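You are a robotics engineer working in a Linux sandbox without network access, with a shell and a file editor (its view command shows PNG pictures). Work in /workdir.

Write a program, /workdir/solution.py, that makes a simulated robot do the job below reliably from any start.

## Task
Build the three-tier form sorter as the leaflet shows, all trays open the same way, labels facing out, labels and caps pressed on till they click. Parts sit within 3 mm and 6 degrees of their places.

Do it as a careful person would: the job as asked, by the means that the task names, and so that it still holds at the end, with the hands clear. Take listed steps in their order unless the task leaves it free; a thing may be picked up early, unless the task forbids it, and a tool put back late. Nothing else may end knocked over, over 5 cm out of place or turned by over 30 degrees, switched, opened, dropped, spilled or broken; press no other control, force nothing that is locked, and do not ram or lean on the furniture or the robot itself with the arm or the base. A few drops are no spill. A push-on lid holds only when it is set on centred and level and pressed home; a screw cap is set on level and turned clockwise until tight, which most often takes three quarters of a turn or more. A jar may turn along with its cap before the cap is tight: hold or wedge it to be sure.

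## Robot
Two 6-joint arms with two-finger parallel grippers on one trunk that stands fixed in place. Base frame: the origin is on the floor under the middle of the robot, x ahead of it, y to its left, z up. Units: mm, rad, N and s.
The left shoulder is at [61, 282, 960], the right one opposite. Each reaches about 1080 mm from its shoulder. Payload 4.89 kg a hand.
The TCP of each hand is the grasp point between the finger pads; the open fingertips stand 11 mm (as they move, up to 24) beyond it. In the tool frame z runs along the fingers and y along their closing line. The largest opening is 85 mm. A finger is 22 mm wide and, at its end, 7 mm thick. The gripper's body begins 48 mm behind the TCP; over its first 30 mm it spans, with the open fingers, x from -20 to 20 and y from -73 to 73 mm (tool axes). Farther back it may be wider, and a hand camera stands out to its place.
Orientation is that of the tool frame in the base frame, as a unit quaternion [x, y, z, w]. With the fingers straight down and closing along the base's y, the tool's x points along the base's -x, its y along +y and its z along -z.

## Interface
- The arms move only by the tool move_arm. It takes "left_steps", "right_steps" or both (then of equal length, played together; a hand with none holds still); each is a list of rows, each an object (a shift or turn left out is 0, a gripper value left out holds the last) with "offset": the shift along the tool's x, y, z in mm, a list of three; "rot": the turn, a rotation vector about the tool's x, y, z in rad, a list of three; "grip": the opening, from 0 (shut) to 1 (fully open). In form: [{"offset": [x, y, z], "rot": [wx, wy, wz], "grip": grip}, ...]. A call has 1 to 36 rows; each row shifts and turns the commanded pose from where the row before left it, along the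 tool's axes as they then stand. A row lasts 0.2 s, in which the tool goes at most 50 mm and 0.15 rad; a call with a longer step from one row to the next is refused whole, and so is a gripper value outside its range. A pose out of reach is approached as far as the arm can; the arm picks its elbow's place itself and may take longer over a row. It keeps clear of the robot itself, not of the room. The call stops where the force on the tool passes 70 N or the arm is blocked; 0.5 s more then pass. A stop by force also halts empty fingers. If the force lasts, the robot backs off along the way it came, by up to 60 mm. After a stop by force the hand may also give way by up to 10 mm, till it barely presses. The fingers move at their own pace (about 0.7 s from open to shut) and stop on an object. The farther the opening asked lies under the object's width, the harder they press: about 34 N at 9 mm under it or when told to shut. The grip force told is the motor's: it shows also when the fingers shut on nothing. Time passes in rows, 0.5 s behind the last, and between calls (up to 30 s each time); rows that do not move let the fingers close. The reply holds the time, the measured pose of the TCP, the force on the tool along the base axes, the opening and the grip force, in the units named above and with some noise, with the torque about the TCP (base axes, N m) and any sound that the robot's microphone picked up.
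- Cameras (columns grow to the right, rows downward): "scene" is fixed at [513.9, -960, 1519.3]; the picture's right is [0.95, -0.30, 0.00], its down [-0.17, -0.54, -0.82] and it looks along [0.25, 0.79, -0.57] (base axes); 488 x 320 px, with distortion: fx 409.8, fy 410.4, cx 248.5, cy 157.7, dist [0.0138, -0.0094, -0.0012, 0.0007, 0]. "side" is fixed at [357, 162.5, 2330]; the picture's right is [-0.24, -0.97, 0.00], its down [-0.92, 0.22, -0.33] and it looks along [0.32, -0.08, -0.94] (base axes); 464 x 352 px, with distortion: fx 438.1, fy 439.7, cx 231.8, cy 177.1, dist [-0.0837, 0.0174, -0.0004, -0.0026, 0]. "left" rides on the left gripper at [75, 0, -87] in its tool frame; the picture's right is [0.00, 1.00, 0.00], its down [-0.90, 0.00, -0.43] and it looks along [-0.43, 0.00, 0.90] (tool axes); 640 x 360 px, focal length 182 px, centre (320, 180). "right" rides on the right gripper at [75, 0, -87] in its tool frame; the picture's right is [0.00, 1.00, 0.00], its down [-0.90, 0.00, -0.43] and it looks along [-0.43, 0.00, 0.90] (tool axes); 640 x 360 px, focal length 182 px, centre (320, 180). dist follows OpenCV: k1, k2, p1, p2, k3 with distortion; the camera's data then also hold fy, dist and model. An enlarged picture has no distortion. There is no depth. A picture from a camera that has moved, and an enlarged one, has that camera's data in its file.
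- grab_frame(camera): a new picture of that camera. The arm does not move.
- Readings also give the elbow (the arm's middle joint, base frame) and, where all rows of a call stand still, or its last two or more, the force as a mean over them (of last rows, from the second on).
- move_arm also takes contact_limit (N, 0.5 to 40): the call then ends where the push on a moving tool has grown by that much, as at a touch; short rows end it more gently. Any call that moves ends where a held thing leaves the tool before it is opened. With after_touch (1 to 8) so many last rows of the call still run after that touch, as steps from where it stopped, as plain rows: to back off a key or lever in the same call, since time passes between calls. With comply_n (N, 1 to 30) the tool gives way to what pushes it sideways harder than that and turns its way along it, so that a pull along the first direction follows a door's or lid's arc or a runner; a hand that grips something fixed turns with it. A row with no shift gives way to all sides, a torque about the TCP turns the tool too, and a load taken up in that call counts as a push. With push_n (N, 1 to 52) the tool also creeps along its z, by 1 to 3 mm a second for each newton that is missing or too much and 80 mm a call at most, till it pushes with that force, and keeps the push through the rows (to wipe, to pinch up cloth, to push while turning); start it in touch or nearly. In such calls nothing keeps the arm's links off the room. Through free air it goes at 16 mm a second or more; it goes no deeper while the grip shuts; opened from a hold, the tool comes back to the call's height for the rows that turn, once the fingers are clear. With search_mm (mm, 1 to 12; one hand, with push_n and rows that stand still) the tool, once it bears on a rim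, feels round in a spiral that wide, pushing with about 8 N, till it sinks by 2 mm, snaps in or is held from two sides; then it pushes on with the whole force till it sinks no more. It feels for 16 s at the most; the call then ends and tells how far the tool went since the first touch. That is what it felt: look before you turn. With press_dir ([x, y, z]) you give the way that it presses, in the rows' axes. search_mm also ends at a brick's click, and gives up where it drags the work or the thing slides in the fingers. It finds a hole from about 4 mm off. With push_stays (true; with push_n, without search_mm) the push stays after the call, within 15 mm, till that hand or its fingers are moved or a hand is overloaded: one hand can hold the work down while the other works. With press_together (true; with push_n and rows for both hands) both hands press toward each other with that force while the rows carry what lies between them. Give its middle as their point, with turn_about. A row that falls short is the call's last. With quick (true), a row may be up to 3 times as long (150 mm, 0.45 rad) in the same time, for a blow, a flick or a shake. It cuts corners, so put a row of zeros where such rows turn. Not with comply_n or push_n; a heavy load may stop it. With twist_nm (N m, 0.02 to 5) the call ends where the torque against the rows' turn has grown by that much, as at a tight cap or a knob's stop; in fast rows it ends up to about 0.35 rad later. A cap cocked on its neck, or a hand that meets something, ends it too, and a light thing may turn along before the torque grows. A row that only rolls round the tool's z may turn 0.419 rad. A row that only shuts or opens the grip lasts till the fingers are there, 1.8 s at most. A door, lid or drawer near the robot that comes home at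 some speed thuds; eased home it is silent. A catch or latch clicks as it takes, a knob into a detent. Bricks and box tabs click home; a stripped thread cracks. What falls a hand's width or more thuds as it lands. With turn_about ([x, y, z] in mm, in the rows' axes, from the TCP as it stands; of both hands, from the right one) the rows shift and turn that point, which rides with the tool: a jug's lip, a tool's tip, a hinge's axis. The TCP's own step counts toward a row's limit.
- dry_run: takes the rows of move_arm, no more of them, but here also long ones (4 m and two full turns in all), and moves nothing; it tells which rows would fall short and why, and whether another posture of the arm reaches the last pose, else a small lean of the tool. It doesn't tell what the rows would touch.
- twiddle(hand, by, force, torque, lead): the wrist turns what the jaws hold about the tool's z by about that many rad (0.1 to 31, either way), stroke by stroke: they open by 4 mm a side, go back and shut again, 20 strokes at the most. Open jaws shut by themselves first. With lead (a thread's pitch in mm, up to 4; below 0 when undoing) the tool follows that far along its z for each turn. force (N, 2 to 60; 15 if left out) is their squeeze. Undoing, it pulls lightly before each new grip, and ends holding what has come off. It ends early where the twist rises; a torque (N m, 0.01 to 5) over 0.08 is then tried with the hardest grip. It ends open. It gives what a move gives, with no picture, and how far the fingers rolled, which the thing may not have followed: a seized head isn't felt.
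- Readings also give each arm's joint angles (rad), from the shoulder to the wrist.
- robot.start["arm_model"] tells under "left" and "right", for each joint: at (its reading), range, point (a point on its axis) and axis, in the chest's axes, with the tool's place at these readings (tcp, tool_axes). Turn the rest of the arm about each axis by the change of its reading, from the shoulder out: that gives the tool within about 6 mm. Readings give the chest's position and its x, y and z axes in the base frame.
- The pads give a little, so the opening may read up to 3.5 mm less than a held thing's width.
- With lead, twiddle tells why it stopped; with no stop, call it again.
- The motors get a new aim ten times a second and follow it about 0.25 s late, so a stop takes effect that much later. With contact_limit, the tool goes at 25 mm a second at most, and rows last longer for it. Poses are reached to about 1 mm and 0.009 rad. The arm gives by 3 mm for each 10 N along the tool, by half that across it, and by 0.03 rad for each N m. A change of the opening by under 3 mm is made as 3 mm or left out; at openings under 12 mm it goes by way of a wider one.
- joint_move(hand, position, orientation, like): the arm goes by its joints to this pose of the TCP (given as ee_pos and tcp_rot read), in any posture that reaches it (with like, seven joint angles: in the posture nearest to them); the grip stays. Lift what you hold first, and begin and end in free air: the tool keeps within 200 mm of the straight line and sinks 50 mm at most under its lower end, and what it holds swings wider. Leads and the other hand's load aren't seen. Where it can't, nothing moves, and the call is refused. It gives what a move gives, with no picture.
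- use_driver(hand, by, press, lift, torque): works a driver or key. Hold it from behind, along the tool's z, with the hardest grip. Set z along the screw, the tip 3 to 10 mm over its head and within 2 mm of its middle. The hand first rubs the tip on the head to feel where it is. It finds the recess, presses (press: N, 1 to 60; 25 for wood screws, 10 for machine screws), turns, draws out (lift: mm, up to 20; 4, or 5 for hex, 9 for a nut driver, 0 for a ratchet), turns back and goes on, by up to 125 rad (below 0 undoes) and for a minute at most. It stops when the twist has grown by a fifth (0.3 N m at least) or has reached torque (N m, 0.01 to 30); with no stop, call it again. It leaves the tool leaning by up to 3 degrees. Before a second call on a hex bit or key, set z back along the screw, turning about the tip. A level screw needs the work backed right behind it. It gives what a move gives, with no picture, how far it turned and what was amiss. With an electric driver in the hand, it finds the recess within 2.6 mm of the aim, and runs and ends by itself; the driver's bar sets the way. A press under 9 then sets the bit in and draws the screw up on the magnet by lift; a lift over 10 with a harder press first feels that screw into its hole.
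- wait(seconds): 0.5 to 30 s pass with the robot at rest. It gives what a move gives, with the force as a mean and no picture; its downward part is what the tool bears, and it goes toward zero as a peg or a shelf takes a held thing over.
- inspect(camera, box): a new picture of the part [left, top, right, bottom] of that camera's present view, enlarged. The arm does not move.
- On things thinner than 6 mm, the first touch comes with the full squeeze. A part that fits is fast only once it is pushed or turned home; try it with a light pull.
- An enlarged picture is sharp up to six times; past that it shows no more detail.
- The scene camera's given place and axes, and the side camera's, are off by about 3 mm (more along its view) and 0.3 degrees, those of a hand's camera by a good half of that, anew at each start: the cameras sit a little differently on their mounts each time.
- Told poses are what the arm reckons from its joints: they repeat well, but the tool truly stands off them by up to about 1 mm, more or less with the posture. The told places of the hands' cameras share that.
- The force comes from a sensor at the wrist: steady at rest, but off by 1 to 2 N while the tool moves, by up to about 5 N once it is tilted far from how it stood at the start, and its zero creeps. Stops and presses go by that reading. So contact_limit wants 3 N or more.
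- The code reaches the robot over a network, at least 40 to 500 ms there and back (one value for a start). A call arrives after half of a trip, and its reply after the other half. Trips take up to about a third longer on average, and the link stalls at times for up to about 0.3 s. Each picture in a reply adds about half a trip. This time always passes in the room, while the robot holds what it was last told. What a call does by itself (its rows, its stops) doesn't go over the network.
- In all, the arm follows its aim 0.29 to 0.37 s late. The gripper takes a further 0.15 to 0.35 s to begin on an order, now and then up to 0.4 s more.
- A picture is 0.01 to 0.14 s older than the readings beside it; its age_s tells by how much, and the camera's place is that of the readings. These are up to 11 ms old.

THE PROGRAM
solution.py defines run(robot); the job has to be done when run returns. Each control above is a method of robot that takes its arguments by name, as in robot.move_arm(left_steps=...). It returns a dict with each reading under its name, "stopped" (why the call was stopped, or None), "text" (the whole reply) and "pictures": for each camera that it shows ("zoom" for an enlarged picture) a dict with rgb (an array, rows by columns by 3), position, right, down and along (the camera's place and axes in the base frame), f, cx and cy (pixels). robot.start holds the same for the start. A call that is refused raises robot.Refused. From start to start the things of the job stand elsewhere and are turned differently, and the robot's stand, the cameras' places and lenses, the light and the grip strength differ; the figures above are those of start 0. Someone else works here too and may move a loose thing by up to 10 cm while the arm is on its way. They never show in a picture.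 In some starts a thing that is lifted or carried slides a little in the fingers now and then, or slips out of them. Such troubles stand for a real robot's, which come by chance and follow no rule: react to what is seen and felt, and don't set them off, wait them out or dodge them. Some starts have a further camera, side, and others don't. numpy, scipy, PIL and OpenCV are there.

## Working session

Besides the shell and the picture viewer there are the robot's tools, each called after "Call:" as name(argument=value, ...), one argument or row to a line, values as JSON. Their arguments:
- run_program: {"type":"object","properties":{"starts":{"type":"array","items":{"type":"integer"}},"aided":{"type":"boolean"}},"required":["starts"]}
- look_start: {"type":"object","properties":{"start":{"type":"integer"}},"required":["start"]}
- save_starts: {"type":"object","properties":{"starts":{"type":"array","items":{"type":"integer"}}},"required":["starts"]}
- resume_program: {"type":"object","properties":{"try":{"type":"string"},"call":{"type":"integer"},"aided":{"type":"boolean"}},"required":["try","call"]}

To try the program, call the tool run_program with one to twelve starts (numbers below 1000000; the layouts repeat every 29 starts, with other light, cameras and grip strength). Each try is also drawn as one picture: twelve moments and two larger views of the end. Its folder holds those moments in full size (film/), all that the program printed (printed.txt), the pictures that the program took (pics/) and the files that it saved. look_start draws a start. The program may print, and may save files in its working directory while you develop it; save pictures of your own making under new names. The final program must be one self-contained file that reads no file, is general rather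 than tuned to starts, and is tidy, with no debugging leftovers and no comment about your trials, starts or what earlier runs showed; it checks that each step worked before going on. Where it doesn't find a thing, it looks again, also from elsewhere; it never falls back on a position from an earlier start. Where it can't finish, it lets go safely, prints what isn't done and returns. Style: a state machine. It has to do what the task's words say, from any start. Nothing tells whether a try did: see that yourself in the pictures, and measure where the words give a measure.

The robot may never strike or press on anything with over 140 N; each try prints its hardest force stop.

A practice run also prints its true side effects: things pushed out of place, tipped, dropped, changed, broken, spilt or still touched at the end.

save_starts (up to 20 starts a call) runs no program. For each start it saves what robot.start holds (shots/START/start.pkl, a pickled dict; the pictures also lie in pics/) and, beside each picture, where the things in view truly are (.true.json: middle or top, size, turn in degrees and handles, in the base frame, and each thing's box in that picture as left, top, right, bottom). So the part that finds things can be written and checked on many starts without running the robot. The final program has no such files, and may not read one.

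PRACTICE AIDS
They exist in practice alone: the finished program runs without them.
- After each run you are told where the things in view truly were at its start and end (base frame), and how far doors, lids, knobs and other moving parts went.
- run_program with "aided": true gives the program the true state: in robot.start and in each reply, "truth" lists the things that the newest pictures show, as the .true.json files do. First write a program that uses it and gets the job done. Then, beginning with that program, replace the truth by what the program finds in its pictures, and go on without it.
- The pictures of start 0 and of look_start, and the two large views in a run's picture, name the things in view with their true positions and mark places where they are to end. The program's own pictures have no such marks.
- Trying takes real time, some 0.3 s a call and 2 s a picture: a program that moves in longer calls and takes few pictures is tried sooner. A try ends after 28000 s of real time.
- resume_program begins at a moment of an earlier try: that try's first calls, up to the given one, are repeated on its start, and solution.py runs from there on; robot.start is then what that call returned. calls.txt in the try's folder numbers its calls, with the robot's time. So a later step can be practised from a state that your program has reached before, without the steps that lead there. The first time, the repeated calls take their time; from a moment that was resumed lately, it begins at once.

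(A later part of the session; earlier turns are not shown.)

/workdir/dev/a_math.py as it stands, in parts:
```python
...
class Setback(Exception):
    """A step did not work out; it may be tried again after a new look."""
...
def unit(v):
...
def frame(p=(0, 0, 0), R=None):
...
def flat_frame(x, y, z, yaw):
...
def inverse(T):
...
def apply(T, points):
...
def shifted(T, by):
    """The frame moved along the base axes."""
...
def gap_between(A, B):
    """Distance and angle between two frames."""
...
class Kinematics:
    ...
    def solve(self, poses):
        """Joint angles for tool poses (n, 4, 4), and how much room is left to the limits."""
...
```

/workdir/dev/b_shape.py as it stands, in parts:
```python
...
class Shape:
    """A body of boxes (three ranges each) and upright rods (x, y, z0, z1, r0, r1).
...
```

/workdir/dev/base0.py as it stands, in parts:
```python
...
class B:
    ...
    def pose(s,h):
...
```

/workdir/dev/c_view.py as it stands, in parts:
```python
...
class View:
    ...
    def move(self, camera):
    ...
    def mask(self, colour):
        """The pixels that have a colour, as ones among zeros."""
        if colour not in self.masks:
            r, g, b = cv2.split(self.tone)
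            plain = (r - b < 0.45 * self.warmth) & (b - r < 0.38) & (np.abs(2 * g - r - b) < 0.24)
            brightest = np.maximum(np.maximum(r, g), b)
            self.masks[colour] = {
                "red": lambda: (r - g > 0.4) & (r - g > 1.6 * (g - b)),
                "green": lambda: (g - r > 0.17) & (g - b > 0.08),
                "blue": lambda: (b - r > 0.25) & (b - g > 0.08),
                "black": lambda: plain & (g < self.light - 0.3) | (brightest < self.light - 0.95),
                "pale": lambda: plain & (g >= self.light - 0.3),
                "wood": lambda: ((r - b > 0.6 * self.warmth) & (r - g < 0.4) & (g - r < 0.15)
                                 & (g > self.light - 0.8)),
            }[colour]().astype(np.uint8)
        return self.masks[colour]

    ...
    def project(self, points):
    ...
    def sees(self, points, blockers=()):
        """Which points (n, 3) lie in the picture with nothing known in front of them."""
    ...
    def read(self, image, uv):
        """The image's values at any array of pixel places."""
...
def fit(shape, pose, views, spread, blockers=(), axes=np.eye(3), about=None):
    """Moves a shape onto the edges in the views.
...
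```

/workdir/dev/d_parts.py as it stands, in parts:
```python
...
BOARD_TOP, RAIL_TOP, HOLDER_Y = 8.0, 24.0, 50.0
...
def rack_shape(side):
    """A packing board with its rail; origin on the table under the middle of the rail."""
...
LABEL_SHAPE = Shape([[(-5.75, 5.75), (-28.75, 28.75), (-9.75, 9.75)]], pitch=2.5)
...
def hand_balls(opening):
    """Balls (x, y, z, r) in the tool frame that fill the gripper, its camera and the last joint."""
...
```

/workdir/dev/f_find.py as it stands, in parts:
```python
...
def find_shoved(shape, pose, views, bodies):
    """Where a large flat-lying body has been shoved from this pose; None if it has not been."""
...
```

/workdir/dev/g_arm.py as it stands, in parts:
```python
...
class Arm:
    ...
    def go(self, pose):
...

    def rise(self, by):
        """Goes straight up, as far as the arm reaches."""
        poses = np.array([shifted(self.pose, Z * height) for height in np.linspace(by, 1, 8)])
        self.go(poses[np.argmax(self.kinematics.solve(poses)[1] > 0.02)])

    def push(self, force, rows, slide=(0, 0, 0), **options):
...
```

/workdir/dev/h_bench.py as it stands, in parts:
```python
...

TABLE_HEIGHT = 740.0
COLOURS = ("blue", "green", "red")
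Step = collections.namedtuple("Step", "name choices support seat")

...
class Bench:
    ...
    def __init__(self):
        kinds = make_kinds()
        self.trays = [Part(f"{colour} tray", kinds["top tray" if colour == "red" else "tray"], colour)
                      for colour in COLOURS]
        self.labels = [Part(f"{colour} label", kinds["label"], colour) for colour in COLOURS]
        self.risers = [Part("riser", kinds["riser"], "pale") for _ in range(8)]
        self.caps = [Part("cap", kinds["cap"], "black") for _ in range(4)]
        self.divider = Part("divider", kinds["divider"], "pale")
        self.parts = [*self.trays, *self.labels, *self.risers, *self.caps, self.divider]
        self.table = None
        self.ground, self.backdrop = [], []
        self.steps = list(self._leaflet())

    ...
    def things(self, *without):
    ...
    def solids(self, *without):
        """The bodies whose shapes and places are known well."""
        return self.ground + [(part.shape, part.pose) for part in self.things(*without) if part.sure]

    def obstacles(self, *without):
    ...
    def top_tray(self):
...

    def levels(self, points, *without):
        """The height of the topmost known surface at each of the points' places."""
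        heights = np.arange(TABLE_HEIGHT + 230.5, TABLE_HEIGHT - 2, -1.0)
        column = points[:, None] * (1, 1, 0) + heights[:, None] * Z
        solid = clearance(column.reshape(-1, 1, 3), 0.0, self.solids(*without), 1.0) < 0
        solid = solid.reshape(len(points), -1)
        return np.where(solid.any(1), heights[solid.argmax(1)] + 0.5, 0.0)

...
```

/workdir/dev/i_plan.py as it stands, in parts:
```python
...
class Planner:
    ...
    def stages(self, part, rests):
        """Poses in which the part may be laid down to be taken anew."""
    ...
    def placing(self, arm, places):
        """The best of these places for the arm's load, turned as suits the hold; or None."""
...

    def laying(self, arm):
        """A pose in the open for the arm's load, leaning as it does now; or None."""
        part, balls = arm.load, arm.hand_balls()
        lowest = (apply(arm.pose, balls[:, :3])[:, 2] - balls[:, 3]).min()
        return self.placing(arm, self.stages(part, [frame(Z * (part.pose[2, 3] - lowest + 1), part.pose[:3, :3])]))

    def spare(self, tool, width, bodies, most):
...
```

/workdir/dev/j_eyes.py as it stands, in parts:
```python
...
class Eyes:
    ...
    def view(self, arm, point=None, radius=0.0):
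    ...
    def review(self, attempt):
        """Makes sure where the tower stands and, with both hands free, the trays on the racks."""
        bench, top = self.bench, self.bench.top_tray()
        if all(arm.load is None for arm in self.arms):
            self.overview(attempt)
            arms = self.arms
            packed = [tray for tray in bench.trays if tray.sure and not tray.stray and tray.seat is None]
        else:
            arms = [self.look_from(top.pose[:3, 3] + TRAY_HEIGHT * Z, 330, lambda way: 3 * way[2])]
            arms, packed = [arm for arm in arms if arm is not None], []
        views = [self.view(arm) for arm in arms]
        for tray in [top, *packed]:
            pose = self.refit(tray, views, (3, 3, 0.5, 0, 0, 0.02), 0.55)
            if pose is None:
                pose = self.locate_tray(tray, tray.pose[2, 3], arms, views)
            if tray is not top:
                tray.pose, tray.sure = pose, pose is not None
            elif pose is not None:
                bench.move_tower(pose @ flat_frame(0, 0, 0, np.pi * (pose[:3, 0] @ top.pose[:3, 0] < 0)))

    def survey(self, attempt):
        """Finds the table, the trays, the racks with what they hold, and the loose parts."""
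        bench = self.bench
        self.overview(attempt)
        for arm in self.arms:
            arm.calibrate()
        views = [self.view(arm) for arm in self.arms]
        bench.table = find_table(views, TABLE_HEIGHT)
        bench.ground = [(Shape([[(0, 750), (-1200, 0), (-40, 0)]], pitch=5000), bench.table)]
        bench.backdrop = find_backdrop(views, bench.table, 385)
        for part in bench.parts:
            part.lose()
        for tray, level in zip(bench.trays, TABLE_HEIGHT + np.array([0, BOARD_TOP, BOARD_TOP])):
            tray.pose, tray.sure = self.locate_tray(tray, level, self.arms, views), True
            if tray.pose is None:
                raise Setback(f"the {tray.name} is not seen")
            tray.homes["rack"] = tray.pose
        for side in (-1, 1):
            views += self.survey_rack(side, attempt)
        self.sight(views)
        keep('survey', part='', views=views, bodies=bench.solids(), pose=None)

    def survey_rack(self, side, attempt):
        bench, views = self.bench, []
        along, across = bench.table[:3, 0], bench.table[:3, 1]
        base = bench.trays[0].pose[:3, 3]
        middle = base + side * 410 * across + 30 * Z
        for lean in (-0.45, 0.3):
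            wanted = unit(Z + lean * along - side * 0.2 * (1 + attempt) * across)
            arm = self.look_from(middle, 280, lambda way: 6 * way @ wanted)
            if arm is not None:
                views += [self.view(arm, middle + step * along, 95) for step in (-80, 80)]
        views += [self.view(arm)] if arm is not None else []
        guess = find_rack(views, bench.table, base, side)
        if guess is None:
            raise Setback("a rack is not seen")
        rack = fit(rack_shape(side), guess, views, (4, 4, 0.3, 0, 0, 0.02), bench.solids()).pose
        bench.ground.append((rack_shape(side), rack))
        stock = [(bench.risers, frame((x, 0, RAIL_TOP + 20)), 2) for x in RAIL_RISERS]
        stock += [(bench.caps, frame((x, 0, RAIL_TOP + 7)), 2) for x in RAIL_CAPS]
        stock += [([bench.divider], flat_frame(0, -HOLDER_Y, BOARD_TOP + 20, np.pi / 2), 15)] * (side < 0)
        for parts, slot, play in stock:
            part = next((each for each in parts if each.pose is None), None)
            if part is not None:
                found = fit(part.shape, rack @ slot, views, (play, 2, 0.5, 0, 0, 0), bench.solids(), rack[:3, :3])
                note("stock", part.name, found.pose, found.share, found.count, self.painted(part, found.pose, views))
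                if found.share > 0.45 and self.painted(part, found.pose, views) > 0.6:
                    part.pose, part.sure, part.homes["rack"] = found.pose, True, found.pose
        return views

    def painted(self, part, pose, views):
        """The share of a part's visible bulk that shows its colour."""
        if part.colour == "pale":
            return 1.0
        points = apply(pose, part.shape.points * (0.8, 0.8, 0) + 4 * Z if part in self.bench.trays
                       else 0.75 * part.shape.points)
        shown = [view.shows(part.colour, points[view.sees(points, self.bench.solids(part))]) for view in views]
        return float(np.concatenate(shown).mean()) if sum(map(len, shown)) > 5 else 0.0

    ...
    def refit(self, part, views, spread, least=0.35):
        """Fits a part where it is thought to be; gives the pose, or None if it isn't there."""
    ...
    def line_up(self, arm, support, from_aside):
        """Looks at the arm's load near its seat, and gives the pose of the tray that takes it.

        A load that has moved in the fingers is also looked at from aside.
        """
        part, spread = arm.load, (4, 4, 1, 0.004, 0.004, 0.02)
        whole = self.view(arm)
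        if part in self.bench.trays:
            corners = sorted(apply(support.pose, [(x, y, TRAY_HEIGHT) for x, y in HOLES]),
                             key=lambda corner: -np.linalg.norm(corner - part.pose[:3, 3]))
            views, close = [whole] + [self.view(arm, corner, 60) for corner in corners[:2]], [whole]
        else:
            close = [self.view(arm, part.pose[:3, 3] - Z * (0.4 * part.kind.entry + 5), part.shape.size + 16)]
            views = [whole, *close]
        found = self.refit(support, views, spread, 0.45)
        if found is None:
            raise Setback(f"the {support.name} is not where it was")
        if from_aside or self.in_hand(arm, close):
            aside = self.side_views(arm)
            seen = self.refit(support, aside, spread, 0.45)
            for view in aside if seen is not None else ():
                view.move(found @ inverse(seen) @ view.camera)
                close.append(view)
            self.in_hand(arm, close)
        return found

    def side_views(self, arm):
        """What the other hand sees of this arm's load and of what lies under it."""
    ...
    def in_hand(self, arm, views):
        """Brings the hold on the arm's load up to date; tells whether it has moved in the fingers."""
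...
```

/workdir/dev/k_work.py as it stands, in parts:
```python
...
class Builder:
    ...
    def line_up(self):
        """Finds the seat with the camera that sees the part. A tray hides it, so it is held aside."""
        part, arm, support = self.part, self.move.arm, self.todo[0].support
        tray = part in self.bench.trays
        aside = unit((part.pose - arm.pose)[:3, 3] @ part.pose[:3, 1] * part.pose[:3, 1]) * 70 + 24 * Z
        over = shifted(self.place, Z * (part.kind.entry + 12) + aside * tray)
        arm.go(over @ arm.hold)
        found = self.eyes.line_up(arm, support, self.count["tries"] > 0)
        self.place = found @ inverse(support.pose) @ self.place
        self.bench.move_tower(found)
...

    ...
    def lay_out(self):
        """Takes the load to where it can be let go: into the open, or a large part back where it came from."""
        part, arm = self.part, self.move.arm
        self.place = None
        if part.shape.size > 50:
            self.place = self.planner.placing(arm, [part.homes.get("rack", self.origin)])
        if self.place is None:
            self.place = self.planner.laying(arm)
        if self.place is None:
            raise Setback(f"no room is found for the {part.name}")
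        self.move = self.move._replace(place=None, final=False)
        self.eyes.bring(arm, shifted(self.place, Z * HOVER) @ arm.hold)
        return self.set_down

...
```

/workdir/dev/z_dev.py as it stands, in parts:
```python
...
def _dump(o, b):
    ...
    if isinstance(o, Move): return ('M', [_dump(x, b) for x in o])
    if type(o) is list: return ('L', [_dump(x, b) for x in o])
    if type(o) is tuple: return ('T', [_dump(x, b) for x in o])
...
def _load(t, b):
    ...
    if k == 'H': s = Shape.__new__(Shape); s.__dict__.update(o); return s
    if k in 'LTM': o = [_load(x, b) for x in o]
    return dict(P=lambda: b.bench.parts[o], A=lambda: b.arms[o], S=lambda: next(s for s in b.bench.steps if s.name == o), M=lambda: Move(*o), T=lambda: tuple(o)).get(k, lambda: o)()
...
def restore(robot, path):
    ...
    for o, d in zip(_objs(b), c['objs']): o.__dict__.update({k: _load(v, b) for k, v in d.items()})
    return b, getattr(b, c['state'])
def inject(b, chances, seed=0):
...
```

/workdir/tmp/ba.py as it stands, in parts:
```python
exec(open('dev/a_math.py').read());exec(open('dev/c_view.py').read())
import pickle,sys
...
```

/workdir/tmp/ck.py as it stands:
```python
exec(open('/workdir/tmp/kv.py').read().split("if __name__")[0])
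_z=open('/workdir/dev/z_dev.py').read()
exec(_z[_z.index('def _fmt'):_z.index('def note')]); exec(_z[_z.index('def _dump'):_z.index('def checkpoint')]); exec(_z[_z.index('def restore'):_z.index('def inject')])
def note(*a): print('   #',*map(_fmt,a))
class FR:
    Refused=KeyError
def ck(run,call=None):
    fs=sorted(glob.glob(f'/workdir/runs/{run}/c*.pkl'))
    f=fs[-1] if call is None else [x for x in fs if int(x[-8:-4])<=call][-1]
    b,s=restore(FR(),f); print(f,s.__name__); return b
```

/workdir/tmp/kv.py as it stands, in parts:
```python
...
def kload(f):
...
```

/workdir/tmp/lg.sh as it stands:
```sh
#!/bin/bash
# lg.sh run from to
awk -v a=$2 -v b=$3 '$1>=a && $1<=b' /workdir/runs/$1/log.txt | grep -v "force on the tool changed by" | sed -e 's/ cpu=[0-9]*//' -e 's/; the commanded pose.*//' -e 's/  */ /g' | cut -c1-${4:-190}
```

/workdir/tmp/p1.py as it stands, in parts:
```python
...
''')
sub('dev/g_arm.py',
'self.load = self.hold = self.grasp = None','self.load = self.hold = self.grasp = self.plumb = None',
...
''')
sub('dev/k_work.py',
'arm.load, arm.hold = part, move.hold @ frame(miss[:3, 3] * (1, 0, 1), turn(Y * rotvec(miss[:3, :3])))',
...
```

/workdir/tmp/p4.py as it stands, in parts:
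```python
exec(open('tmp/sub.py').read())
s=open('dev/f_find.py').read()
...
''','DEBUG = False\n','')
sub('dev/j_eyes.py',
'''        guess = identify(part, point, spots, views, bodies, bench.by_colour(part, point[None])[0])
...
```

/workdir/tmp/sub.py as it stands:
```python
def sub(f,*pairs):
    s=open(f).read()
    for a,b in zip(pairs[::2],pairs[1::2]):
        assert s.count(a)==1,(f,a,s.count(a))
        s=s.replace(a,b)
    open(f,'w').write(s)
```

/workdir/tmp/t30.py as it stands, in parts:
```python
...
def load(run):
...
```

```bash
cd /workdir && python3 - <<'E'
exec(open('tmp/sub.py').read())
sub('dev/k_work.py','''        aside = unit((part.pose - arm.pose)[:3, 3] @ part.pose[:3, 1] * part.pose[:3, 1]) * 70 + 24 * Z
        over = shifted(self.place, Z * (part.kind.entry + 12) + aside * tray)
        arm.go(over @ arm.hold)
''','''        aside = unit((part.pose - arm.pose)[:3, 3] @ part.pose[:3, 1] * part.pose[:3, 1]) * 70 + 24 * Z
        over = shifted(self.place, Z * (part.kind.entry + 12)) @ arm.hold
        arm.go(arm.reachable([shifted(over, aside - back * X) for back in range(0, 61, 10)]) if tray else over)
''')
sub('dev/g_arm.py','''    def rise(self, by):
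        """Goes straight up, as far as the arm reaches."""
        poses = np.array([shifted(self.pose, Z * height) for height in np.linspace(by, 1, 8)])
        self.go(poses[np.argmax(self.kinematics.solve(poses)[1] > 0.02)])
''','''    def reachable(self, poses):
        """The first of the poses that the arm can take, else the one that it comes nearest to."""
        return poses[np.minimum(self.kinematics.solve(np.array(poses))[1], 0.03).argmax()]

    def rise(self, by):
        """Goes straight up, as far as the arm reaches."""
        self.go(self.reachable([shifted(self.pose, Z * height) for height in np.linspace(by, 1, 8)]))
''')
E
cat > tmp/x1.py <<'E'
exec(open('/workdir/tmp/ck.py').read())
for run,c in (('025_start67',157),('025_start58',320)):
    b=ck(run,c); part,arm=b.part,b.move.arm
    aside = unit((part.pose - arm.pose)[:3, 3] @ part.pose[:3, 1] * part.pose[:3, 1]) * 70 + 24 * Z
    over = shifted(b.place, Z * (part.kind.entry + 12)) @ arm.hold
    P=np.array([shifted(over, aside - back * X) for back in range(0, 61, 10)])
    print(arm.kinematics.solve(P)[1], arm.kinematics.solve(over)[1])
E
python3 tmp/x1.py; tmp/lg.sh 025_start45 42 175 170
```

```text
/workdir/runs/025_start67/c0156.pkl line_up
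[-0.12 -0.12 -0.12  0.13  0.26  0.35  0.43] [0.4]
/workdir/runs/025_start58/c0319.pkl line_up
[-0.12 -0.12  0.16  0.28  0.37  0.45  0.51] [0.49]
 42 gains right [108.0 96.0 96.0] 0.97
 58 stock riser <675.3 -428.0 783.9 x[ 0.99 -0.11 -0. ] z[ 0. -0. 1.]> 0.67 65 1.00
 58 stock riser <721.1 -433.1 784.0 x[ 0.99 -0.11 0. ] z[-0. -0. 1.]> 0.79 104 1.00
 58 stock riser <766.9 -438.2 783.7 x[ 0.99 -0.11 0. ] z[-0. -0. 1.]> 0.80 275 1.00
 58 stock riser <904.2 -453.2 783.7 x[ 0.99 -0.11 0. ] z[-0. -0. 1.]> 0.87 365 1.00
 58 stock cap <812.7 -443.3 770.8 x[ 0.99 -0.11 0. ] z[-0. -0. 1.]> 0.88 267 0.99
 58 stock cap <858.5 -448.2 770.8 x[ 0.99 -0.11 0. ] z[-0. -0. 1.]> 0.89 285 0.98
 58 stock divider <784.1 -490.0 767.5 x[0.11 0.99 0. ] z[-0. -0. 1.]> 0.95 366 1.00
 67 stock riser <719.3 340.6 784.0 x[ 1. -0.06 0. ] z[-0. 0. 1.]> 0.00 0 1.00
 67 stock riser <764.9 337.3 784.2 x[ 1. -0.06 0. ] z[-0. 0. 1.]> 0.72 177 1.00
 67 stock riser <811.3 334.3 784.1 x[ 1. -0.06 0. ] z[-0. 0. 1.]> 0.66 307 1.00
 67 stock riser <949.1 326.1 784.2 x[ 1. -0.06 0. ] z[-0. 0. 1.]> 0.75 527 1.00
 67 stock cap <854.7 333.7 771.1 x[ 1. -0.06 0. ] z[-0. 0. 1.]> 0.19 342 0.00
 67 stock cap <900.9 325.9 770.7 x[ 1. -0.06 0. ] z[-0. 0. 1.]> 0.18 323 0.00
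 67 sighting blue label 7 [1037.1 223.8 748.2]
 67 sighting green label 3 [721.8 402.8 754.0]
 67 sighting red label 7 [868.2 379.9 756.7]
 67 sighting cap 5 [981.6 275.1 748.8]
 67 sighting cap 4 [934.9 249.2 771.1]
 67 sighting cap 4 [1025.4 349.4 748.6]
 67 sighting cap 1 [834.1 22.1 764.0]
 67 sighting cap 1 [922.1 15.0 758.8]
 67 sighting cap 1 [925.1 111.7 773.0]
 67 sighting cap 1 [713.7 98.5 769.7]
 67 sighting cap 1 [892.9 87.4 767.8]
 67 sighting cap 1 [920.9 -158.6 753.5]
 67 sighting cap 1 [906.9 -375.6 762.4]
 67 == choose t=73
 67 == examine t=73
 73 at home blue label [0.0 0.0 0.0] 0.00 0
 73 recognised blue label <1038.8 225.4 745.8 x[-0. 0. 1.] z[ 0.61 -0.79 0. ]> 2.58 0.44 True False
 73 == choose t=83
 73 plan blue label 3.56 10.16 inf 2.32
 73 move blue label left 3.56 19.60 False <1021.9 212.2 771.3 x[0.66 0.51 0.56] z[ 0.44 0.34 -0.83]> <649.7 37.3 745.8 x[ 0. -0. 1.] z[-1. 0.08 0. ]>
 73 == fetch t=83
 75 refit blue label [-0.5 -0.9 0.3] [-0.0 -0.0 -0.0] 0.99 62 1.00
 78 gripped False [0.3 -0.1 0.6] [-0.003 0.001 0.006] 19.90 [0.8 1.5 0.9]
 79 == carry t=101
 83 in hand blue label [-0.1 -0.5 -0.4] [0.0 0.0 -0.001] 0.91 0.91 63
 83 == set_down t=113
 85 laid True [0.0 -0.0 -0.2] [-0.003 0.007 0.002] [-0.3 -2.1 1.9]
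 87 == choose t=120
 87 plan blue label 3.92 2.32 6.24 1.60
 87 move blue label right 3.92 57.60 True <640.5 38.0 761.5 x[ 0.55 -0.04 0.83] z[ 0.83 -0.07 -0.56]> <737.1 -58.2 765.9 x[ 1. -0.08 -0. ] z[ 0. -0. 1.]>
 87 == fetch t=120
 90 refit blue label [1.4 0.3 -0.0] [0.0 0.003 0.004] 0.93 97 1.00
 93 gripped False [-0.5 -0.5 -0.3] [-0.0 0.001 -0.004] 58.10 [-0.2 0.2 0.3]
 94 == carry t=139
 96 in hand blue label [0.1 0.0 0.4] [-0.001 -0.011 0.002] 0.87 0.87 95
 96 == line_up t=144
 99 refit blue tray [0.3 -0.8 0.5] [-0.0 0.0 -0.002] 0.64 384 1.00
 99 in hand blue label [-0.1 0.0 0.3] [-0.001 -0.014 0.002] 0.98 0.98 95
 99 == insert t=146
 100 over [-0.4 0.1 13.1] [0.005 -0.003 -0.001] [-0.3 -0.1 1.3]
 101 down True [-0.3 -0.4 1.6] [0.005 -0.0 -0.001] [-0.4 0.7 2.0]
 103 == check t=152
 104 refit blue label [0.1 0.1 0.5] [-0.0 0.008 -0.002] 0.95 97 1.00
 104 == press t=152
 107 touch right True [-0.4 0.1 1.8] [-0.4 0.1 1.0]
 108 pushed 18 [-0.3 0.3 1.4] [-4.7 -2.4 18.2] False None
 109 reply {'heard': 'snap'}
 109 pushed 30 [-0.2 -0.0 0.4] [-9.0 -4.0 30.8] True None
 111 == tick t=166
 111 == choose t=166
 111 plan riser 1.26 0.50 1.76 0.79
 111 move rear left riser on the blue tray left 1.26 14.00 True <946.2 321.8 802.3 x[0.48 0.72 0.5 ] z[ 0.28 0.42 -0.87]> <949.6 15.1 796.0 x[ 1. -0.08 0. ] z[0. 0. 1.]>
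 111 == fetch t=166
 114 refit riser [-0.2 -0.8 0.1] [-0.001 0.002 -0.0] 0.62 57 1.00
 117 gripped False [-0.6 0.6 0.1] [0.002 -0.004 0.001] 14.00 [0.4 1.8 0.5]
 118 == carry t=186
 121 in hand riser [0.034 -0.135 0.059] [0.001 -0.006 0.0] 0.56 0.56 57
 121 == line_up t=196
 124 refit blue tray [-0.8 0.3 -0.6] [-0.001 0.0 0.002] 0.74 473 1.00
 124 in hand riser [0.1 -0.1 0.3] [-0.001 -0.005 -0.001] 0.55 0.55 57
 124 == insert t=198
 125 over [0.1 -0.2 17.4] [0.003 -0.004 0.004] [0.5 -1.4 1.0]
 126 down True [0.3 -0.4 1.2] [0.003 -0.004 0.004] [0.2 -1.4 1.9]
 128 == check t=205
 129 refit riser [0.0 -0.2 2.9] [0.012 0.001 -0.0] 0.69 57 1.00
 129 == tick t=205
 129 == choose t=205
 129 plan riser 0.97 0.14 1.11 0.84
 129 move rear right riser on the blue tray right 0.97 14.00 True <902.0 -454.7 802.9 x[0.8 0.54 0.26] z[ 0.21 0.14 -0.97]> <934.1 -165.8 796.0 x[ 1. -0.08 0. ] z[0. 0. 1
 129 == fetch t=205
 133 refit riser [0.1 -0.2 0.1] [0.001 0.0 -0.0] 0.80 96 1.00
 136 gripped False [-0.2 0.0 0.4] [0.004 -0.005 0.003] 14.00 [-0.4 -0.5 0.5]
 137 == carry t=226
 139 in hand riser [-0.3 -0.3 0.0] [-0.001 0.004 0.0] 0.65 0.65 101
 139 == line_up t=230
 142 refit blue tray [1.6 0.2 0.3] [0.003 -0.002 -0.002] 0.90 548 1.00
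 142 in hand riser [-0.2 0.1 0.1] [0.004 0.013 0.001] 0.68 0.68 101
 142 == insert t=231
 143 over [-1.3 0.0 17.0] [-0.0 0.003 -0.004] [-0.4 -0.5 0.1]
 144 down True [0.4 0.1 -0.1] [-0.0 0.003 -0.004] [-0.4 -0.4 1.9]
 146 == check t=238
 147 refit riser [0.7 -0.1 0.4] [-0.001 -0.0 0.001] 0.83 108 1.00
 147 == tick t=238
 147 == choose t=238
 147 plan riser 0.80 0.06 0.86 0.74
 147 move front left riser on the blue tray left 0.80 14.00 True <764.9 337.3 799.7 x[ 0.72 -0.69 0. ] z[ 0. -0. -1.]> <771.0 30.3 796.0 x[ 1. -0.08 0. ] z[0. 0. 1.]>
 147 == fetch t=238
 151 refit riser [0.1 -0.6 -0.0] [0.001 0.001 -0.0] 0.59 106 1.00
 154 gripped False [-0.2 -0.0 -0.6] [-0.003 -0.002 -0.0] 14.00 [0.0 -0.5 0.0]
 155 == carry t=262
 157 in hand riser [-1.0 0.2 -0.3] [-0.003 0.001 -0.0] 0.66 0.66 99
 157 == line_up t=269
 160 refit blue tray [-0.3 -0.7 -0.0] [-0.002 -0.0 0.004] 0.59 255 0.99
 160 in hand riser [-1.1 0.6 -0.0] [0.001 -0.005 -0.0] 0.68 0.68 103
 160 == insert t=271
 161 over [0.6 -0.2 16.8] [-0.002 -0.002 -0.001] [-0.3 -0.4 -0.3]
 162 down True [0.1 0.5 1.5] [0.005 0.003 -0.001] [-0.3 0.0 1.3]
 164 == check t=278
 165 refit riser [0.2 0.3 1.4] [0.001 -0.007 0.0] 0.75 106 1.00
 165 == tick t=278
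 165 == choose t=278
 165 plan riser 0.80 0.06 0.86 0.74
 165 move front right riser on the blue tray right 0.80 14.00 True <766.9 -438.2 799.2 x[0.83 0.56 0. ] z[ 0. 0. -1.]> <756.2 -152.2 796.0 x[ 1. -0.08 0. ] z[0. 0. 1.]>
 165 == fetch t=278
 168 refit riser [0.2 -0.7 0.1] [0.001 0.0 -0.0] 0.65 106 1.00
 171 gripped False [-0.1 -0.2 -0.3] [-0.001 -0.001 0.006] 14.00 [-0.1 0.0 0.8]
 172 == carry t=300
 174 in hand riser [-0.12 0.149 0.041] [-0.0 0.017 0.0] 0.67 0.67 101
 174 == line_up t=306
```

```bash
cd /workdir && tmp/lg.sh 025_start45 180 900 200 | grep -v "== \|over \|down \|plan \|gripped\|touch\|pushed\|snap" | head -90; cat tmp/t29.py
```

```text
 182 refit riser [-0.4 0.3 0.7] [0.0 -0.004 0.0] 0.77 106 1.00
 182 move green tray left 0.83 3.00 True <828.3 264.5 783.3 x[-0.98 0.06 -0.17] z[ 0.17 -0.01 -0.98]> <853.9 -67.7 816.0 x[ 1. -0.08 0. ] z[0. 0. 1.]>
 186 refit green tray [-0.5 -0.2 -0.2] [-0.001 -0.001 -0.002] 0.73 297 1.00
 192 in hand green tray [0.0 -0.1 -0.9] [-0.007 0.01 -0.004] 0.61 0.61 182
 196 refit blue tray [-0.5 -0.5 -0.7] [0.001 0.0 0.002] 0.76 366 1.00
 196 in hand green tray [0.1 0.1 -1.0] [-0.011 0.008 -0.004] 0.57 0.57 205
 203 refit green tray [-0.4 -0.1 0.2] [-0.007 -0.003 -0.003] 0.72 300 0.99
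 210 at home green label [0.0 0.0 0.0] 0.00 0
 210 recognised green label <723.2 398.2 753.8 x[ 0. -0. 1.] z[ 0.93 0.37 -0. ]> 2.81 0.62 True False
 210 move green label left 2.25 19.60 False <730.2 380.6 778.6 x[-0.36 0.91 0.2 ] z[-0.07 0.18 -0.98]> <649.7 37.3 745.8 x[ 0. -0. 1.] z[-1. 0.08 0. ]>
 212 refit green label [-2.3 4.1 -0.0] [-0.0 -0.0 0.018] 0.16 75 0.31
 212 SETBACK the green label is not where it was
 217 refit green tray [-0.4 1.0 -0.3] [0.0 -0.0 -0.0] 0.72 950 0.99
 217 refit red tray [0.0 -0.3 -0.1] [-0.0 0.0 0.0] 0.69 1148 1.00
 224 at home green label [0.0 0.0 0.0] 0.00 0
 224 recognised green label <704.5 423.6 753.8 x[-0. -0. 1.] z[0.94 0.34 0. ]> 2.71 0.55 False False
 224 move green label left 2.39 19.60 False <710.7 405.7 778.7 x[-0.33 0.92 0.19] z[-0.06 0.18 -0.98]> <649.7 37.3 745.8 x[ 0. -0. 1.] z[-1. 0.08 0. ]>
 226 refit green label [-0.1 -0.3 0.4] [-0.0 0.0 0.002] 0.91 74 1.00
 232 in hand green label [0.0 -0.2 -0.4] [0.001 0.002 -0.001] 0.85 0.85 74
 234 laid True [0.138 0.187 0.197] [-0.002 0.003 0.001] [-0.4 -1.3 0.8]
 236 move green label right 3.75 57.60 False <636.1 38.4 764.5 x[ 0.55 -0.04 0.83] z[ 0.83 -0.07 -0.56]> <625.7 -261.7 749.8 x[-0.82 0.57 0. ] z[0. 0. 1.]>
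 239 refit green label [0.6 0.9 -0.0] [0.0 0.003 0.002] 0.95 97 1.00
 245 in hand green label [0.086 -0.124 0.026] [0.003 -0.011 -0.001] 0.93 0.93 97
 247 laid True [0.0 0.0 0.3] [0.0 -0.0 -0.001] [-0.6 0.4 1.0]
 249 move green label right 1.56 57.60 True <623.3 -260.0 768.9 x[ 0.82 -0.57 -0. ] z[ 0. -0. -1.]> <737.8 -57.8 842.0 x[ 1. -0.08 0. ] z[0. 0. 1.]>
 251 refit green label [-1.0 0.3 0.0] [0.001 0.002 -0.008] 0.95 97 0.72
 257 in hand green label [0.2 -0.0 -0.1] [0.0 0.012 -0.001] 0.93 0.93 97
 260 refit green tray [0.6 -0.7 0.2] [0.0 0.001 -0.005] 0.89 313 1.00
 260 in hand green label [0.3 -0.0 -0.1] [0.0 0.012 0.0] 0.94 0.94 97
 265 refit green label [1.3 0.5 -0.8] [-0.012 -0.014 -0.012] 0.87 97 0.74
 272 move rear left riser on the green tray left 1.26 14.00 True <808.4 329.9 802.2 x[0.48 0.72 0.5 ] z[ 0.28 0.42 -0.87]> <951.0 15.0 872.0 x[ 1. -0.09 0. ] z[0. 0. 1.]>
 275 refit riser [0.1 0.7 -0.0] [-0.0 -0.0 0.0] 0.11 57 1.00
 275 SETBACK the riser is not where it was
 279 refit green tray [-0.0 0.7 -0.3] [0.0 -0.0 0.003] 0.71 888 0.99
 279 refit red tray [-0.3 -0.3 -0.1] [-0.0 0.0 -0.0] 0.68 1139 1.00
 286 at home riser [-0.3 1.3 0.0] 0.12 315
 286 at home riser [0.0 0.0 0.0] 0.00 0
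 286 unrecognised riser [811.3 334.3 784.1] 0.56
 286 move rear left riser on the green tray right 1.25 14.00 True <726.3 -433.6 802.0 x[-0.86 0.09 0.5 ] z[-0.5 0.05 -0.87]> <950.8 15.9 872.0 x[ 1. -0.08 0. ] z[0. 0. 1.]>
 289 refit riser [0.036 -0.173 0.127] [-0.0 -0.0 0.0] 0.70 57 1.00
 296 in hand riser [-0.2 -0.3 0.1] [-0.001 0.002 -0.001] 0.60 0.60 57
 299 refit green tray [0.0 -0.6 0.1] [-0.0 0.0 0.001] 0.62 78 0.16
 299 SETBACK the green tray is not where it was
 302 in hand riser [-0.2 -0.3 0.2] [0.005 0.006 0.003] 0.62 0.62 55
 305 refit green tray [-0.1 -0.6 0.0] [-0.001 0.0 0.001] 0.56 76 0.26
 305 SETBACK the green tray is not where it was
 308 refit green tray [-1.0 0.7 0.1] [-0.0 0.0 0.004] 0.56 396 1.00
 311 in hand riser [-0.2 -0.3 0.2] [0.003 0.003 0.001] 0.57 0.57 57
 314 refit green tray [0.9 -1.2 0.1] [0.0 0.0 -0.002] 0.60 74 0.22
 314 SETBACK the green tray is not where it was
 317 in hand riser [-0.2 -0.3 0.2] [0.002 0.003 0.001] 0.59 0.59 57
 320 refit green tray [1.2 -1.3 -0.0] [-0.0 0.001 -0.004] 0.51 72 0.38
 320 SETBACK the green tray is not where it was
 323 in hand riser [-0.2 -0.3 0.2] [0.003 0.004 0.001] 0.56 0.56 57
 326 refit green tray [1.0 -1.1 0.1] [0.0 0.001 -0.002] 0.62 72 0.38
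 326 SETBACK the green tray is not where it was
 329 in hand riser [-0.2 -0.3 0.1] [0.004 0.004 0.002] 0.60 0.60 56
 332 refit green tray [1.0 -1.2 0.0] [-0.0 0.0 -0.001] 0.57 76 0.19
 332 SETBACK the green tray is not where it was
 335 laid True [0.2 0.4 -0.6] [0.002 -0.001 -0.001] [-0.8 0.9 2.1]
 343 at home riser [5.9 -4.9 1.3] 0.35 28
 343 at home riser [0.0 0.0 0.0] 0.00 0
 343 unrecognised riser [625.9 -261.3 774.4] 1.44
 347 at home riser [3.8 -1.4 -0.2] 0.21 109
 347 at home riser [0.0 0.0 0.0] 0.00 0
 347 by edges 1.28 [737.9 -205.5 755.8] 0.95 [618.3 -260.9 752.5] 0.76 [684.9 -269.1 758.7]
 351 at home riser [3.3 -0.5 -0.0] 0.25 161
 351 at home riser [0.0 0.0 0.0] 0.00 0
 351 by edges 0.82 [685.5 -326.1 752.9] 0.76 [621.2 -257.5 747.1] 0.58 [700.7 -296.9 760.3]
 355 at home riser [-2.8 4.6 -0.7] 0.31 189
 355 at home riser [0.0 0.0 0.0] 0.00 0
 355 by edges 1.13 [835.7 -378.7 754.6] 0.96 [762.3 -372.7 754.2] 0.80 [790.2 -374.2 748.9]
 360 at home riser [0.0 0.0 0.0] 0.00 0
 360 at home riser [0.0 0.0 0.0] 0.00 0
 360 by edges 0.76 [710.8 -164.7 747.1] 0.76 [609.9 22.7 749.0] 0.62 [752.2 -54.3 819.4]
 364 at home riser [0.0 0.0 0.0] 0.00 0
 364 at home riser [-1.0 -5.4 -0.1] 0.42 112
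 364 by edges 1.13 [748.4 -53.8 805.8] 0.97 [964.8 -86.0 823.9] 0.97 [967.0 -63.3 823.7]
 368 at home riser [-7.6 7.5 0.2] 0.22 90
 368 at home riser [0.0 0.0 0.0] 0.00 0
 368 by edges 0.88 [928.4 -270.5 757.6] 0.66 [917.1 -315.7 765.5] 0.60 [890.6 -228.0 766.6]
 372 at home riser [0.0 0.0 0.0] 0.00 0
 372 at home riser [0.0 0.0 0.0] 0.00 0
 372 by edges 0.90 [705.3 -647.5 748.7] 0.83 [623.4 -629.6 747.8] 0.67 [598.9 -627.2 746.7]
 376 at home riser [-8.0 -5.0 0.2] 0.37 101
 376 at home riser [0.0 0.0 0.0] 0.00 0
 376 by edges 0.80 [843.2 -385.1 766.6] 0.79 [835.5 -376.3 750.2] 0.77 [839.1 -513.4 755.1]
 381 at home riser [0.0 0.0 0.0] 0.00 0
 381 at home riser [0.0 0.0 0.0] 0.00 0
 381 by edges 0.74 [681.6 105.3 748.4] 0.73 [843.2 19.3 745.6] 0.72 [698.5 103.1 751.5]
exec(open('/workdir/tmp/kv.py').read().split("if __name__")[0])
def note(*a): global LAST; LAST=a
for d in sorted(glob.glob('/workdir/runs/02[25]_start*'))[int(sys.argv[1])::2]:
    L=open(d+'/log.txt').read().split('\n'); n=0
    for a,b in zip(L,L[1:]):
        if '== recover' in a and 'refit' in b and 'tray' in b and n<2:
            k=kload(f"{d}/k{int(b.split()[0]):04d}_refit.pkl")
            if len(k['views'])<2: continue
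            n+=1; print(d[-10:],b.split()[0],end=' ')
            for j in (1,2):
                t0=time.time(); S,P=k['bodies'][j]; r=find_shoved(S,P,k['views'],k['bodies'][:j]+k['bodies'][j+1:]+[(shape_of(k['part']),k['pose'])])
                print(LAST[1][:2].round(),np.array(LAST[2:4]),'MOVED'*(r is not None),end=' ')
            print(round(time.time()-t0))
```

```bash
cd /workdir && python3 tmp/kv.py runs/025_start45/k0299_refit.pkl runs/025_start45/k0251_refit.pkl && cat > tmp/x1.py <<'E'
exec(open('/workdir/tmp/kv.py').read().split("if __name__")[0])
import collections
R=collections.defaultdict(list)
for d in sorted(glob.glob('runs/02[25]_start*')):
    for f in sorted(glob.glob(d+'/k*_refit.pkl')):
        k=pickle.load(open(f,'rb'))
        if 'label' not in k['part']: continue
        k=kload(f); v=k['views'][-1]
        P=apply(k['pose'],.75*LABEL_SHAPE.points); P=P[v.sees(P,k['bodies'])]
        if len(P)<20: continue
        r,g,b=np.median(v.read(v.tone,v.project(P)),0)
        R[k['part']].append((r-g,g-b,b-r,d[5:]+f[-15:-10]))
for n,l in R.items():
    a=np.array([x[:3] for x in l]); print(n,len(a)); print(np.percentile(a,[0,3,10,50,90,97,100],axis=0).T)
print(sorted(R['green label'],reverse=True)[:8])
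E
python3 tmp/x1.py
```

```text
blue label 75
[[-0.54 -0.52 -0.5  -0.23 -0.15 -0.11 -0.06]
 [-0.55 -0.53 -0.5  -0.33 -0.23 -0.17  0.09]
 [ 0.02  0.3   0.4   0.56  1.01  1.05  1.09]]
green label 73
[[-0.65 -0.65 -0.62 -0.37 -0.23 -0.2  -0.06]
 [ 0.11  0.17  0.23  0.3   0.42  0.46  0.48]
 [-0.15 -0.04  0.    0.08  0.17  0.2   0.23]]
red label 68
[[ 0.06  0.43  0.52  0.74  0.88  1.17  1.18]
 [ 0.01  0.02  0.03  0.08  0.11  0.13  0.2 ]
 [-1.32 -1.29 -0.98 -0.8  -0.56 -0.49 -0.26]]
[(np.float32(-0.06250763), np.float32(0.10586643), np.float32(-0.043358803), '022_start16k0276'), (np.float32(-0.15291023), np.float32(0.30370522), np.float32(-0.15079498), '025_start45k0212'), (np.float32(-0.19375515), np.float32(0.20573997), np.float32(-0.011984825), '022_start28k0172'), (np.float32(-0.2046752), np.float32(0.20003033), np.float32(0.0046448708), '025_start28k0180'), (np.float32(-0.21208811), np.float32(0.27745342), np.float32(-0.065365314), '025_start32k0224'), (np.float32(-0.21501112), np.float32(0.20612049), np.float32(0.008890629), '022_start22k0320'), (np.float32(-0.22681952), np.float32(0.22552538), np.float32(0.001294136), '025_start58k0235'), (np.float32(-0.23311377), np.float32(0.20322609), np.float32(0.029887676), '025_start45k0265')]
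```

View /workdir/tmp/a.png

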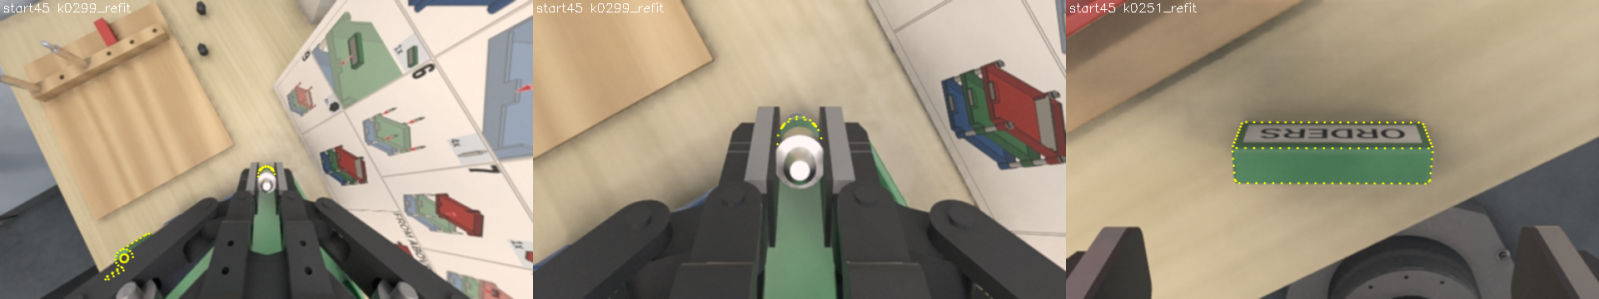

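```bash
cd /workdir && python3 - <<'E'
exec(open('tmp/sub.py').read())
sub('dev/c_view.py','(g - r > 0.17)','(g - r > 0.13)')
sub('dev/j_eyes.py','''        if part.colour == "pale":
            return 1.0
        points = apply(pose, part.shape.points * (0.8, 0.8, 0) + 4 * Z if part in self.bench.trays
                       else 0.75 * part.shape.points)
''','''        if part.colour == "pale" or part in self.bench.trays:
            return 1.0
        points = apply(pose, 0.75 * part.shape.points)
''','''"""The share of a part's visible bulk that shows its colour."""''','''"""The share of a label's or a cap's visible bulk that shows its colour."""''',
'''        if found is None:
            raise Setback(f"the {support.name} is not where it was")
        if from_aside or self.in_hand(arm, close):
            aside = self.side_views(arm)
            seen = self.refit(support, aside, spread, 0.45)
''','''        if found is None or from_aside or self.in_hand(arm, close):
            aside = self.side_views(arm)
            seen = self.refit(support, aside, spread, 0.45)
            found = seen if found is None else found
            if found is None:
                raise Setback(f"the {support.name} is not where it was")
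''',
'''        """Makes sure where the tower stands and, with both hands free, the trays on the racks."""
        bench, top = self.bench, self.bench.top_tray()
        if all(arm.load is None for arm in self.arms):
''','''        """Makes sure where the tower stands and, with both hands free, the racks and their trays."""
        bench, top = self.bench, self.bench.top_tray()
        free = all(arm.load is None for arm in self.arms)
        if free:
''',
'''np.pi * (pose[:3, 0] @ top.pose[:3, 0] < 0)))
''','''np.pi * (pose[:3, 0] @ top.pose[:3, 0] < 0)))
        for arm in self.arms if free else ():
            self.review_rack(arm, views)

    def review_rack(self, arm, views):
        """Follows the rack on an arm's side, if it has been shoved."""
        shape, pose = self.bench.racks[arm.kinematics.side]
        bodies = [body for body in self.bench.solids() if body[1] is not pose]
        found = find_shoved(shape, pose, views, bodies)
        if found is not None:
            close = [self.view(arm, apply(found, (x, 0, RAIL_TOP)), 90) for x in (-70, 70)]
            self.bench.move_rack(arm.kinematics.side, fit(shape, found, close, (3, 3, 0.3, 0, 0, 0.02), bodies).pose)
''',
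'''        bench.ground = [(Shape([[(0, 750), (-1200, 0), (-40, 0)]], pitch=5000), bench.table)]
''','''        bench.racks = {}
''',
'''bench.ground.append((rack_shape(side), rack))''','''bench.racks[side] = rack_shape(side), rack''')
sub('dev/h_bench.py','self.ground, self.backdrop = [], []','self.racks, self.backdrop = {}, []',
'''        return self.ground + [(part.shape, part.pose) for part in self.things(*without) if part.sure]
''','''        return [(TABLE_SHAPE, self.table), *self.racks.values(),
                *((part.shape, part.pose) for part in self.things(*without) if part.sure)]
''','''TABLE_HEIGHT = 740.0
''','''TABLE_HEIGHT = 740.0
TABLE_SHAPE = Shape([[(0, 750), (-1200, 0), (-40, 0)]], pitch=5000)
''','''    def levels(self''','''    def move_rack(self, side, pose):
        """Takes a new pose of a rack for all that lies on it."""
        shape, was = self.racks[side]
        self.racks[side] = shape, pose

        def carried(thing):
            local = inverse(was) @ thing
            return pose @ local if (np.abs(local[:3, 3] - shape.middle) < shape.most - shape.middle)[:2].all() else thing

        for part in self.parts:
            if "rack" in part.homes:
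                part.homes["rack"] = carried(part.homes["rack"])
            if part.pose is not None and part.seat is None and part not in self.trays:
                part.pose = carried(part.pose)

    def levels(self''')
sub('dev/i_plan.py','''    def laying(self, arm):
        """A pose in the open for the arm's load, leaning as it does now; or None."""
        part, balls = arm.load, arm.hand_balls()
        lowest = (apply(arm.pose, balls[:, :3])[:, 2] - balls[:, 3]).min()
        return self.placing(arm, self.stages(part, [frame(Z * (part.pose[2, 3] - lowest + 1), part.pose[:3, :3])]))
''','''    def laying(self, arm, like):
        """A pose in the open for the arm's load, leaning as in the pose given; or None."""
        balls = arm.hand_balls()
        lowest = (apply(like @ arm.hold, balls[:, :3])[:, 2] - balls[:, 3]).min()
        return self.placing(arm, self.stages(arm.load, [frame(Z * (like[2, 3] - lowest + 1), like[:3, :3])]))
''')
sub('dev/k_work.py','''        """Takes the load to where it can be let go: into the open, or a large part back where it came from."""
        part, arm = self.part, self.move.arm
        self.place = None
        if part.shape.size > 50:
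            self.place = self.planner.placing(arm, [part.homes.get("rack", self.origin)])
        if self.place is None:
            self.place = self.planner.laying(arm)
''','''        """Takes the load to where it can be let go: into the open, or a large or tall part back to its rack."""
        part, arm = self.part, self.move.arm
        self.place = None
        if part.shape.size > 50:
            self.place = self.planner.placing(arm, [part.homes.get("rack", self.origin)])
        elif part in self.bench.risers and abs(self.origin[2, 2]) > 0.95:
            self.place = self.planner.placing(arm, [self.origin])
        for like in (self.origin, part.pose):
            if self.place is None:
                self.place = self.planner.laying(arm, like)
''','''        self.move = self.move._replace(place=None, final=False)
''','''        self.planner.misses.append(self.move.pick)
        self.move = self.move._replace(place=None, final=False)
''')
sub('dev/z_dev.py','''    if type(o) is list: return''','''    if type(o) is dict and o and type(next(iter(o.values()))) is tuple: return ('D', {k: _dump(v, b) for k, v in o.items()})
    if type(o) is list: return''','''    if k in 'LTM': o''','''    if k == 'D': return {a: _load(v, b) for a, v in o.items()}
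    if k in 'LTM': o''','''    return b, getattr(b, c['state'])''','''    if len(getattr(b.bench, 'ground', ())) == 3: b.bench.racks = dict(zip((-1, 1), b.bench.__dict__.pop('ground')[1:]))
    return b, getattr(b, c['state'])''')
E
grep -n "ground" dev/[a-w]_*.py; grep -n "side" dev/a_math.py | head; grep -n "def rack_shape" -B8 -A12 dev/d_parts.py
cat > tmp/t31.py <<'E'
exec(open('/workdir/tmp/kv.py').read().split("if __name__")[0])
def note(*a): global LAST; LAST=a
rng=np.random.default_rng(int(sys.argv[1]))
for d in sorted(glob.glob('/workdir/runs/02[25]_start*'))[int(sys.argv[1])::2]:
    k=kload(sorted(glob.glob(d+'/k*_survey.pkl'))[-1]); print(d[-11:],end=' ')
    for j in (1,2):
        S,P=k['bodies'][j]; a=rng.uniform(0,6.3); r=rng.uniform(30,100)
        Q=P@frame(S.middle)@flat_frame(r*np.cos(a),r*np.sin(a),0,rng.uniform(-.3,.3))@frame(-S.middle)
        B=[(s,Q@inverse(P)@p if s.size<100 and np.linalg.norm(p[:3,3]-P[:3,3])<170 else p) for s,p in k['bodies'] if p is not P]
        t0=time.time(); f=find_shoved(S,Q,k['views'][:2],B)
        print(np.array(LAST[2:4]),None if f is None else np.array(gap_between(f,P)),round(time.time()-t0),end=' ')
    print()
E
(python3 tmp/t31.py 0 > tmp/o0.txt & python3 tmp/t31.py 1 > tmp/o1.txt; wait); cat tmp/o0.txt tmp/o1.txt
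```

```text
118:        self.side = 1.0 if self.base[1] > 0 else -1.0
149:        sway = np.arccos(np.clip(-self.side * (z * n).sum(1), -1, 1))
150:        roll = self.side * np.arctan2((np.cross(z, e) * x).sum(1), -(e * x).sum(1))
151:        q = np.stack([-self.side * heading, lift, elbow, pitch, sway, roll], 1)
158:        u, n = self._plane(-self.side * q[:, 0])
168:        z = np.sin(q[:, 4:5]) * np.cross(n, e) - self.side * np.cos(q[:, 4:5]) * n
169:        x = -np.cos(q[:, 5:6]) * e + self.side * np.sin(q[:, 5:6]) * np.cross(z, e)
16-    for side in (-1, 1):
17-        boxes.append([(-117, 117), (80 * side, 83 * side), (3, 36)])
18-        for way in (-1, 1) if guides else ():
19-            boxes.append([(GUIDE_X + 4.5 * way, GUIDE_X + 6.5 * way), (72 * side, 80 * side), (3, 36)])
20-    return Shape(boxes, rods=[(x, y, 0, 36, 9.5, 9.5) for x, y in HOLES],
21-                 rings=[(x, y, 36, 4.25) for x, y in HOLES], pitch=6)
22-
23-
24:def rack_shape(side):
25-    """A packing board with its rail; origin on the table under the middle of the rail."""
26-    boxes = [[(-140, 140), (-255 * side, 75 * side), (0, BOARD_TOP)],
27-             [(-130, 130), (-12, 12), (BOARD_TOP, RAIL_TOP)]]
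28-    for way in (-1, 1) if side < 0 else ():
29-        boxes.append([(-50, 50), (2.6 * way - HOLDER_Y, 8.5 * way - HOLDER_Y), (BOARD_TOP, 20)])
30-    return Shape(boxes, pitch=8)
31-
32-
33-PLAIN_TRAY, TOP_TRAY = tray_shape(False), tray_shape(True)
34-RISER_SHAPE = Shape(rods=[(0, 0, -20, 20, 7, 7), (0, 0, -29, 29, 4, 4), (0, 0, 29, 34, 4, 2),
35-                          (0, 0, -34, -29, 2, 4)], rings=[(0, 0, 34, 2), (0, 0, -34, 2)], pitch=2)
36-CAP_SHAPE = Shape(rods=[(0, 0, -7, 3, 9, 9), (0, 0, 3, 7, 9, 6), (0, 0, -12.5, -7, 4, 4),
022_start13 [0.73 0.24] [0.43 0.  ] 1 [0.72 0.24] [1.11 0.  ] 1 
022_start16 [0.71 0.3 ] [0.7 0. ] 1 [0.78 0.27] [0.88 0.  ] 1 
022_start19 [0.64 0.3 ] [2.13 0.  ] 1 [0.72 0.17] [0.4 0. ] 1 
022_start22 [0.63 0.27] [2.58 0.01] 1 [0.75 0.23] [1.97 0.01] 1 
022_start25 [0.6  0.28] [0.81 0.  ] 1 [0.7  0.21] [1. 0.] 1 
022_start27 [0.71 0.25] [0.3 0. ] 1 [0.78 0.32] [1.34 0.  ] 1 
025_start25 [0.59 0.25] [0.59 0.01] 1 [0.71 0.17] [5.08 0.  ] 1 
025_start30 [0.68 0.25] [0.7  0.01] 1 [0.72 0.21] [1.26 0.  ] 1 
025_start35 [0.7  0.26] [1.5  0.01] 1 [0.74 0.2 ] [2.09 0.  ] 1 
025_start49 [0.75 0.24] [0.72 0.  ] 1 [0.8  0.26] [1.03 0.  ] 1 
025_start58 [0.64 0.25] [0.42 0.  ] 1 [0.69 0.16] [1.57 0.  ] 1 
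025_start67 [0.48 0.2 ] [27.12  0.01] 1 [0.68 0.2 ] [0.6 0. ] 1 
022_start14 [0.73 0.22] [1.36 0.  ] 1 [0.82 0.2 ] [1.82 0.  ] 1 
022_start17 [0.69 0.33] [0.32 0.  ] 1 [0.75 0.21] [0.7 0. ] 1 
022_start20 [0.74 0.22] [0.87 0.  ] 1 [0.81 0.3 ] [0.47 0.  ] 1 
022_start24 [0.74 0.39] [0.51 0.  ] 1 [0.73 0.27] [0.85 0.  ] 1 
022_start26 [0.72 0.4 ] [0.95 0.  ] 1 [0.74 0.28] [1.15 0.  ] 1 
022_start28 [0.75 0.36] [2.9  0.01] 1 [0.76 0.27] [1.84 0.01] 1 
025_start28 [0.73 0.24] [0.88 0.  ] 1 [0.78 0.29] [1.45 0.01] 1 
025_start32 [0.71 0.36] [1.9 0. ] 1 [0.76 0.27] [0.45 0.  ] 1 
025_start45 [0.67 0.26] [0.95 0.  ] 1 [0.77 0.21] [0.73 0.  ] 1 
025_start52 [0.69 0.26] [1.2 0. ] 1 [0.7  0.18] [1.63 0.01] 1 
025_start60 [0.78 0.32] [0.11 0.  ] 1 [0.75 0.28] [0.61 0.  ] 1 
025_start73 [0.68 0.26] [1.73 0.  ] 1 [0.74 0.22] [0.64 0.  ] 1 
```

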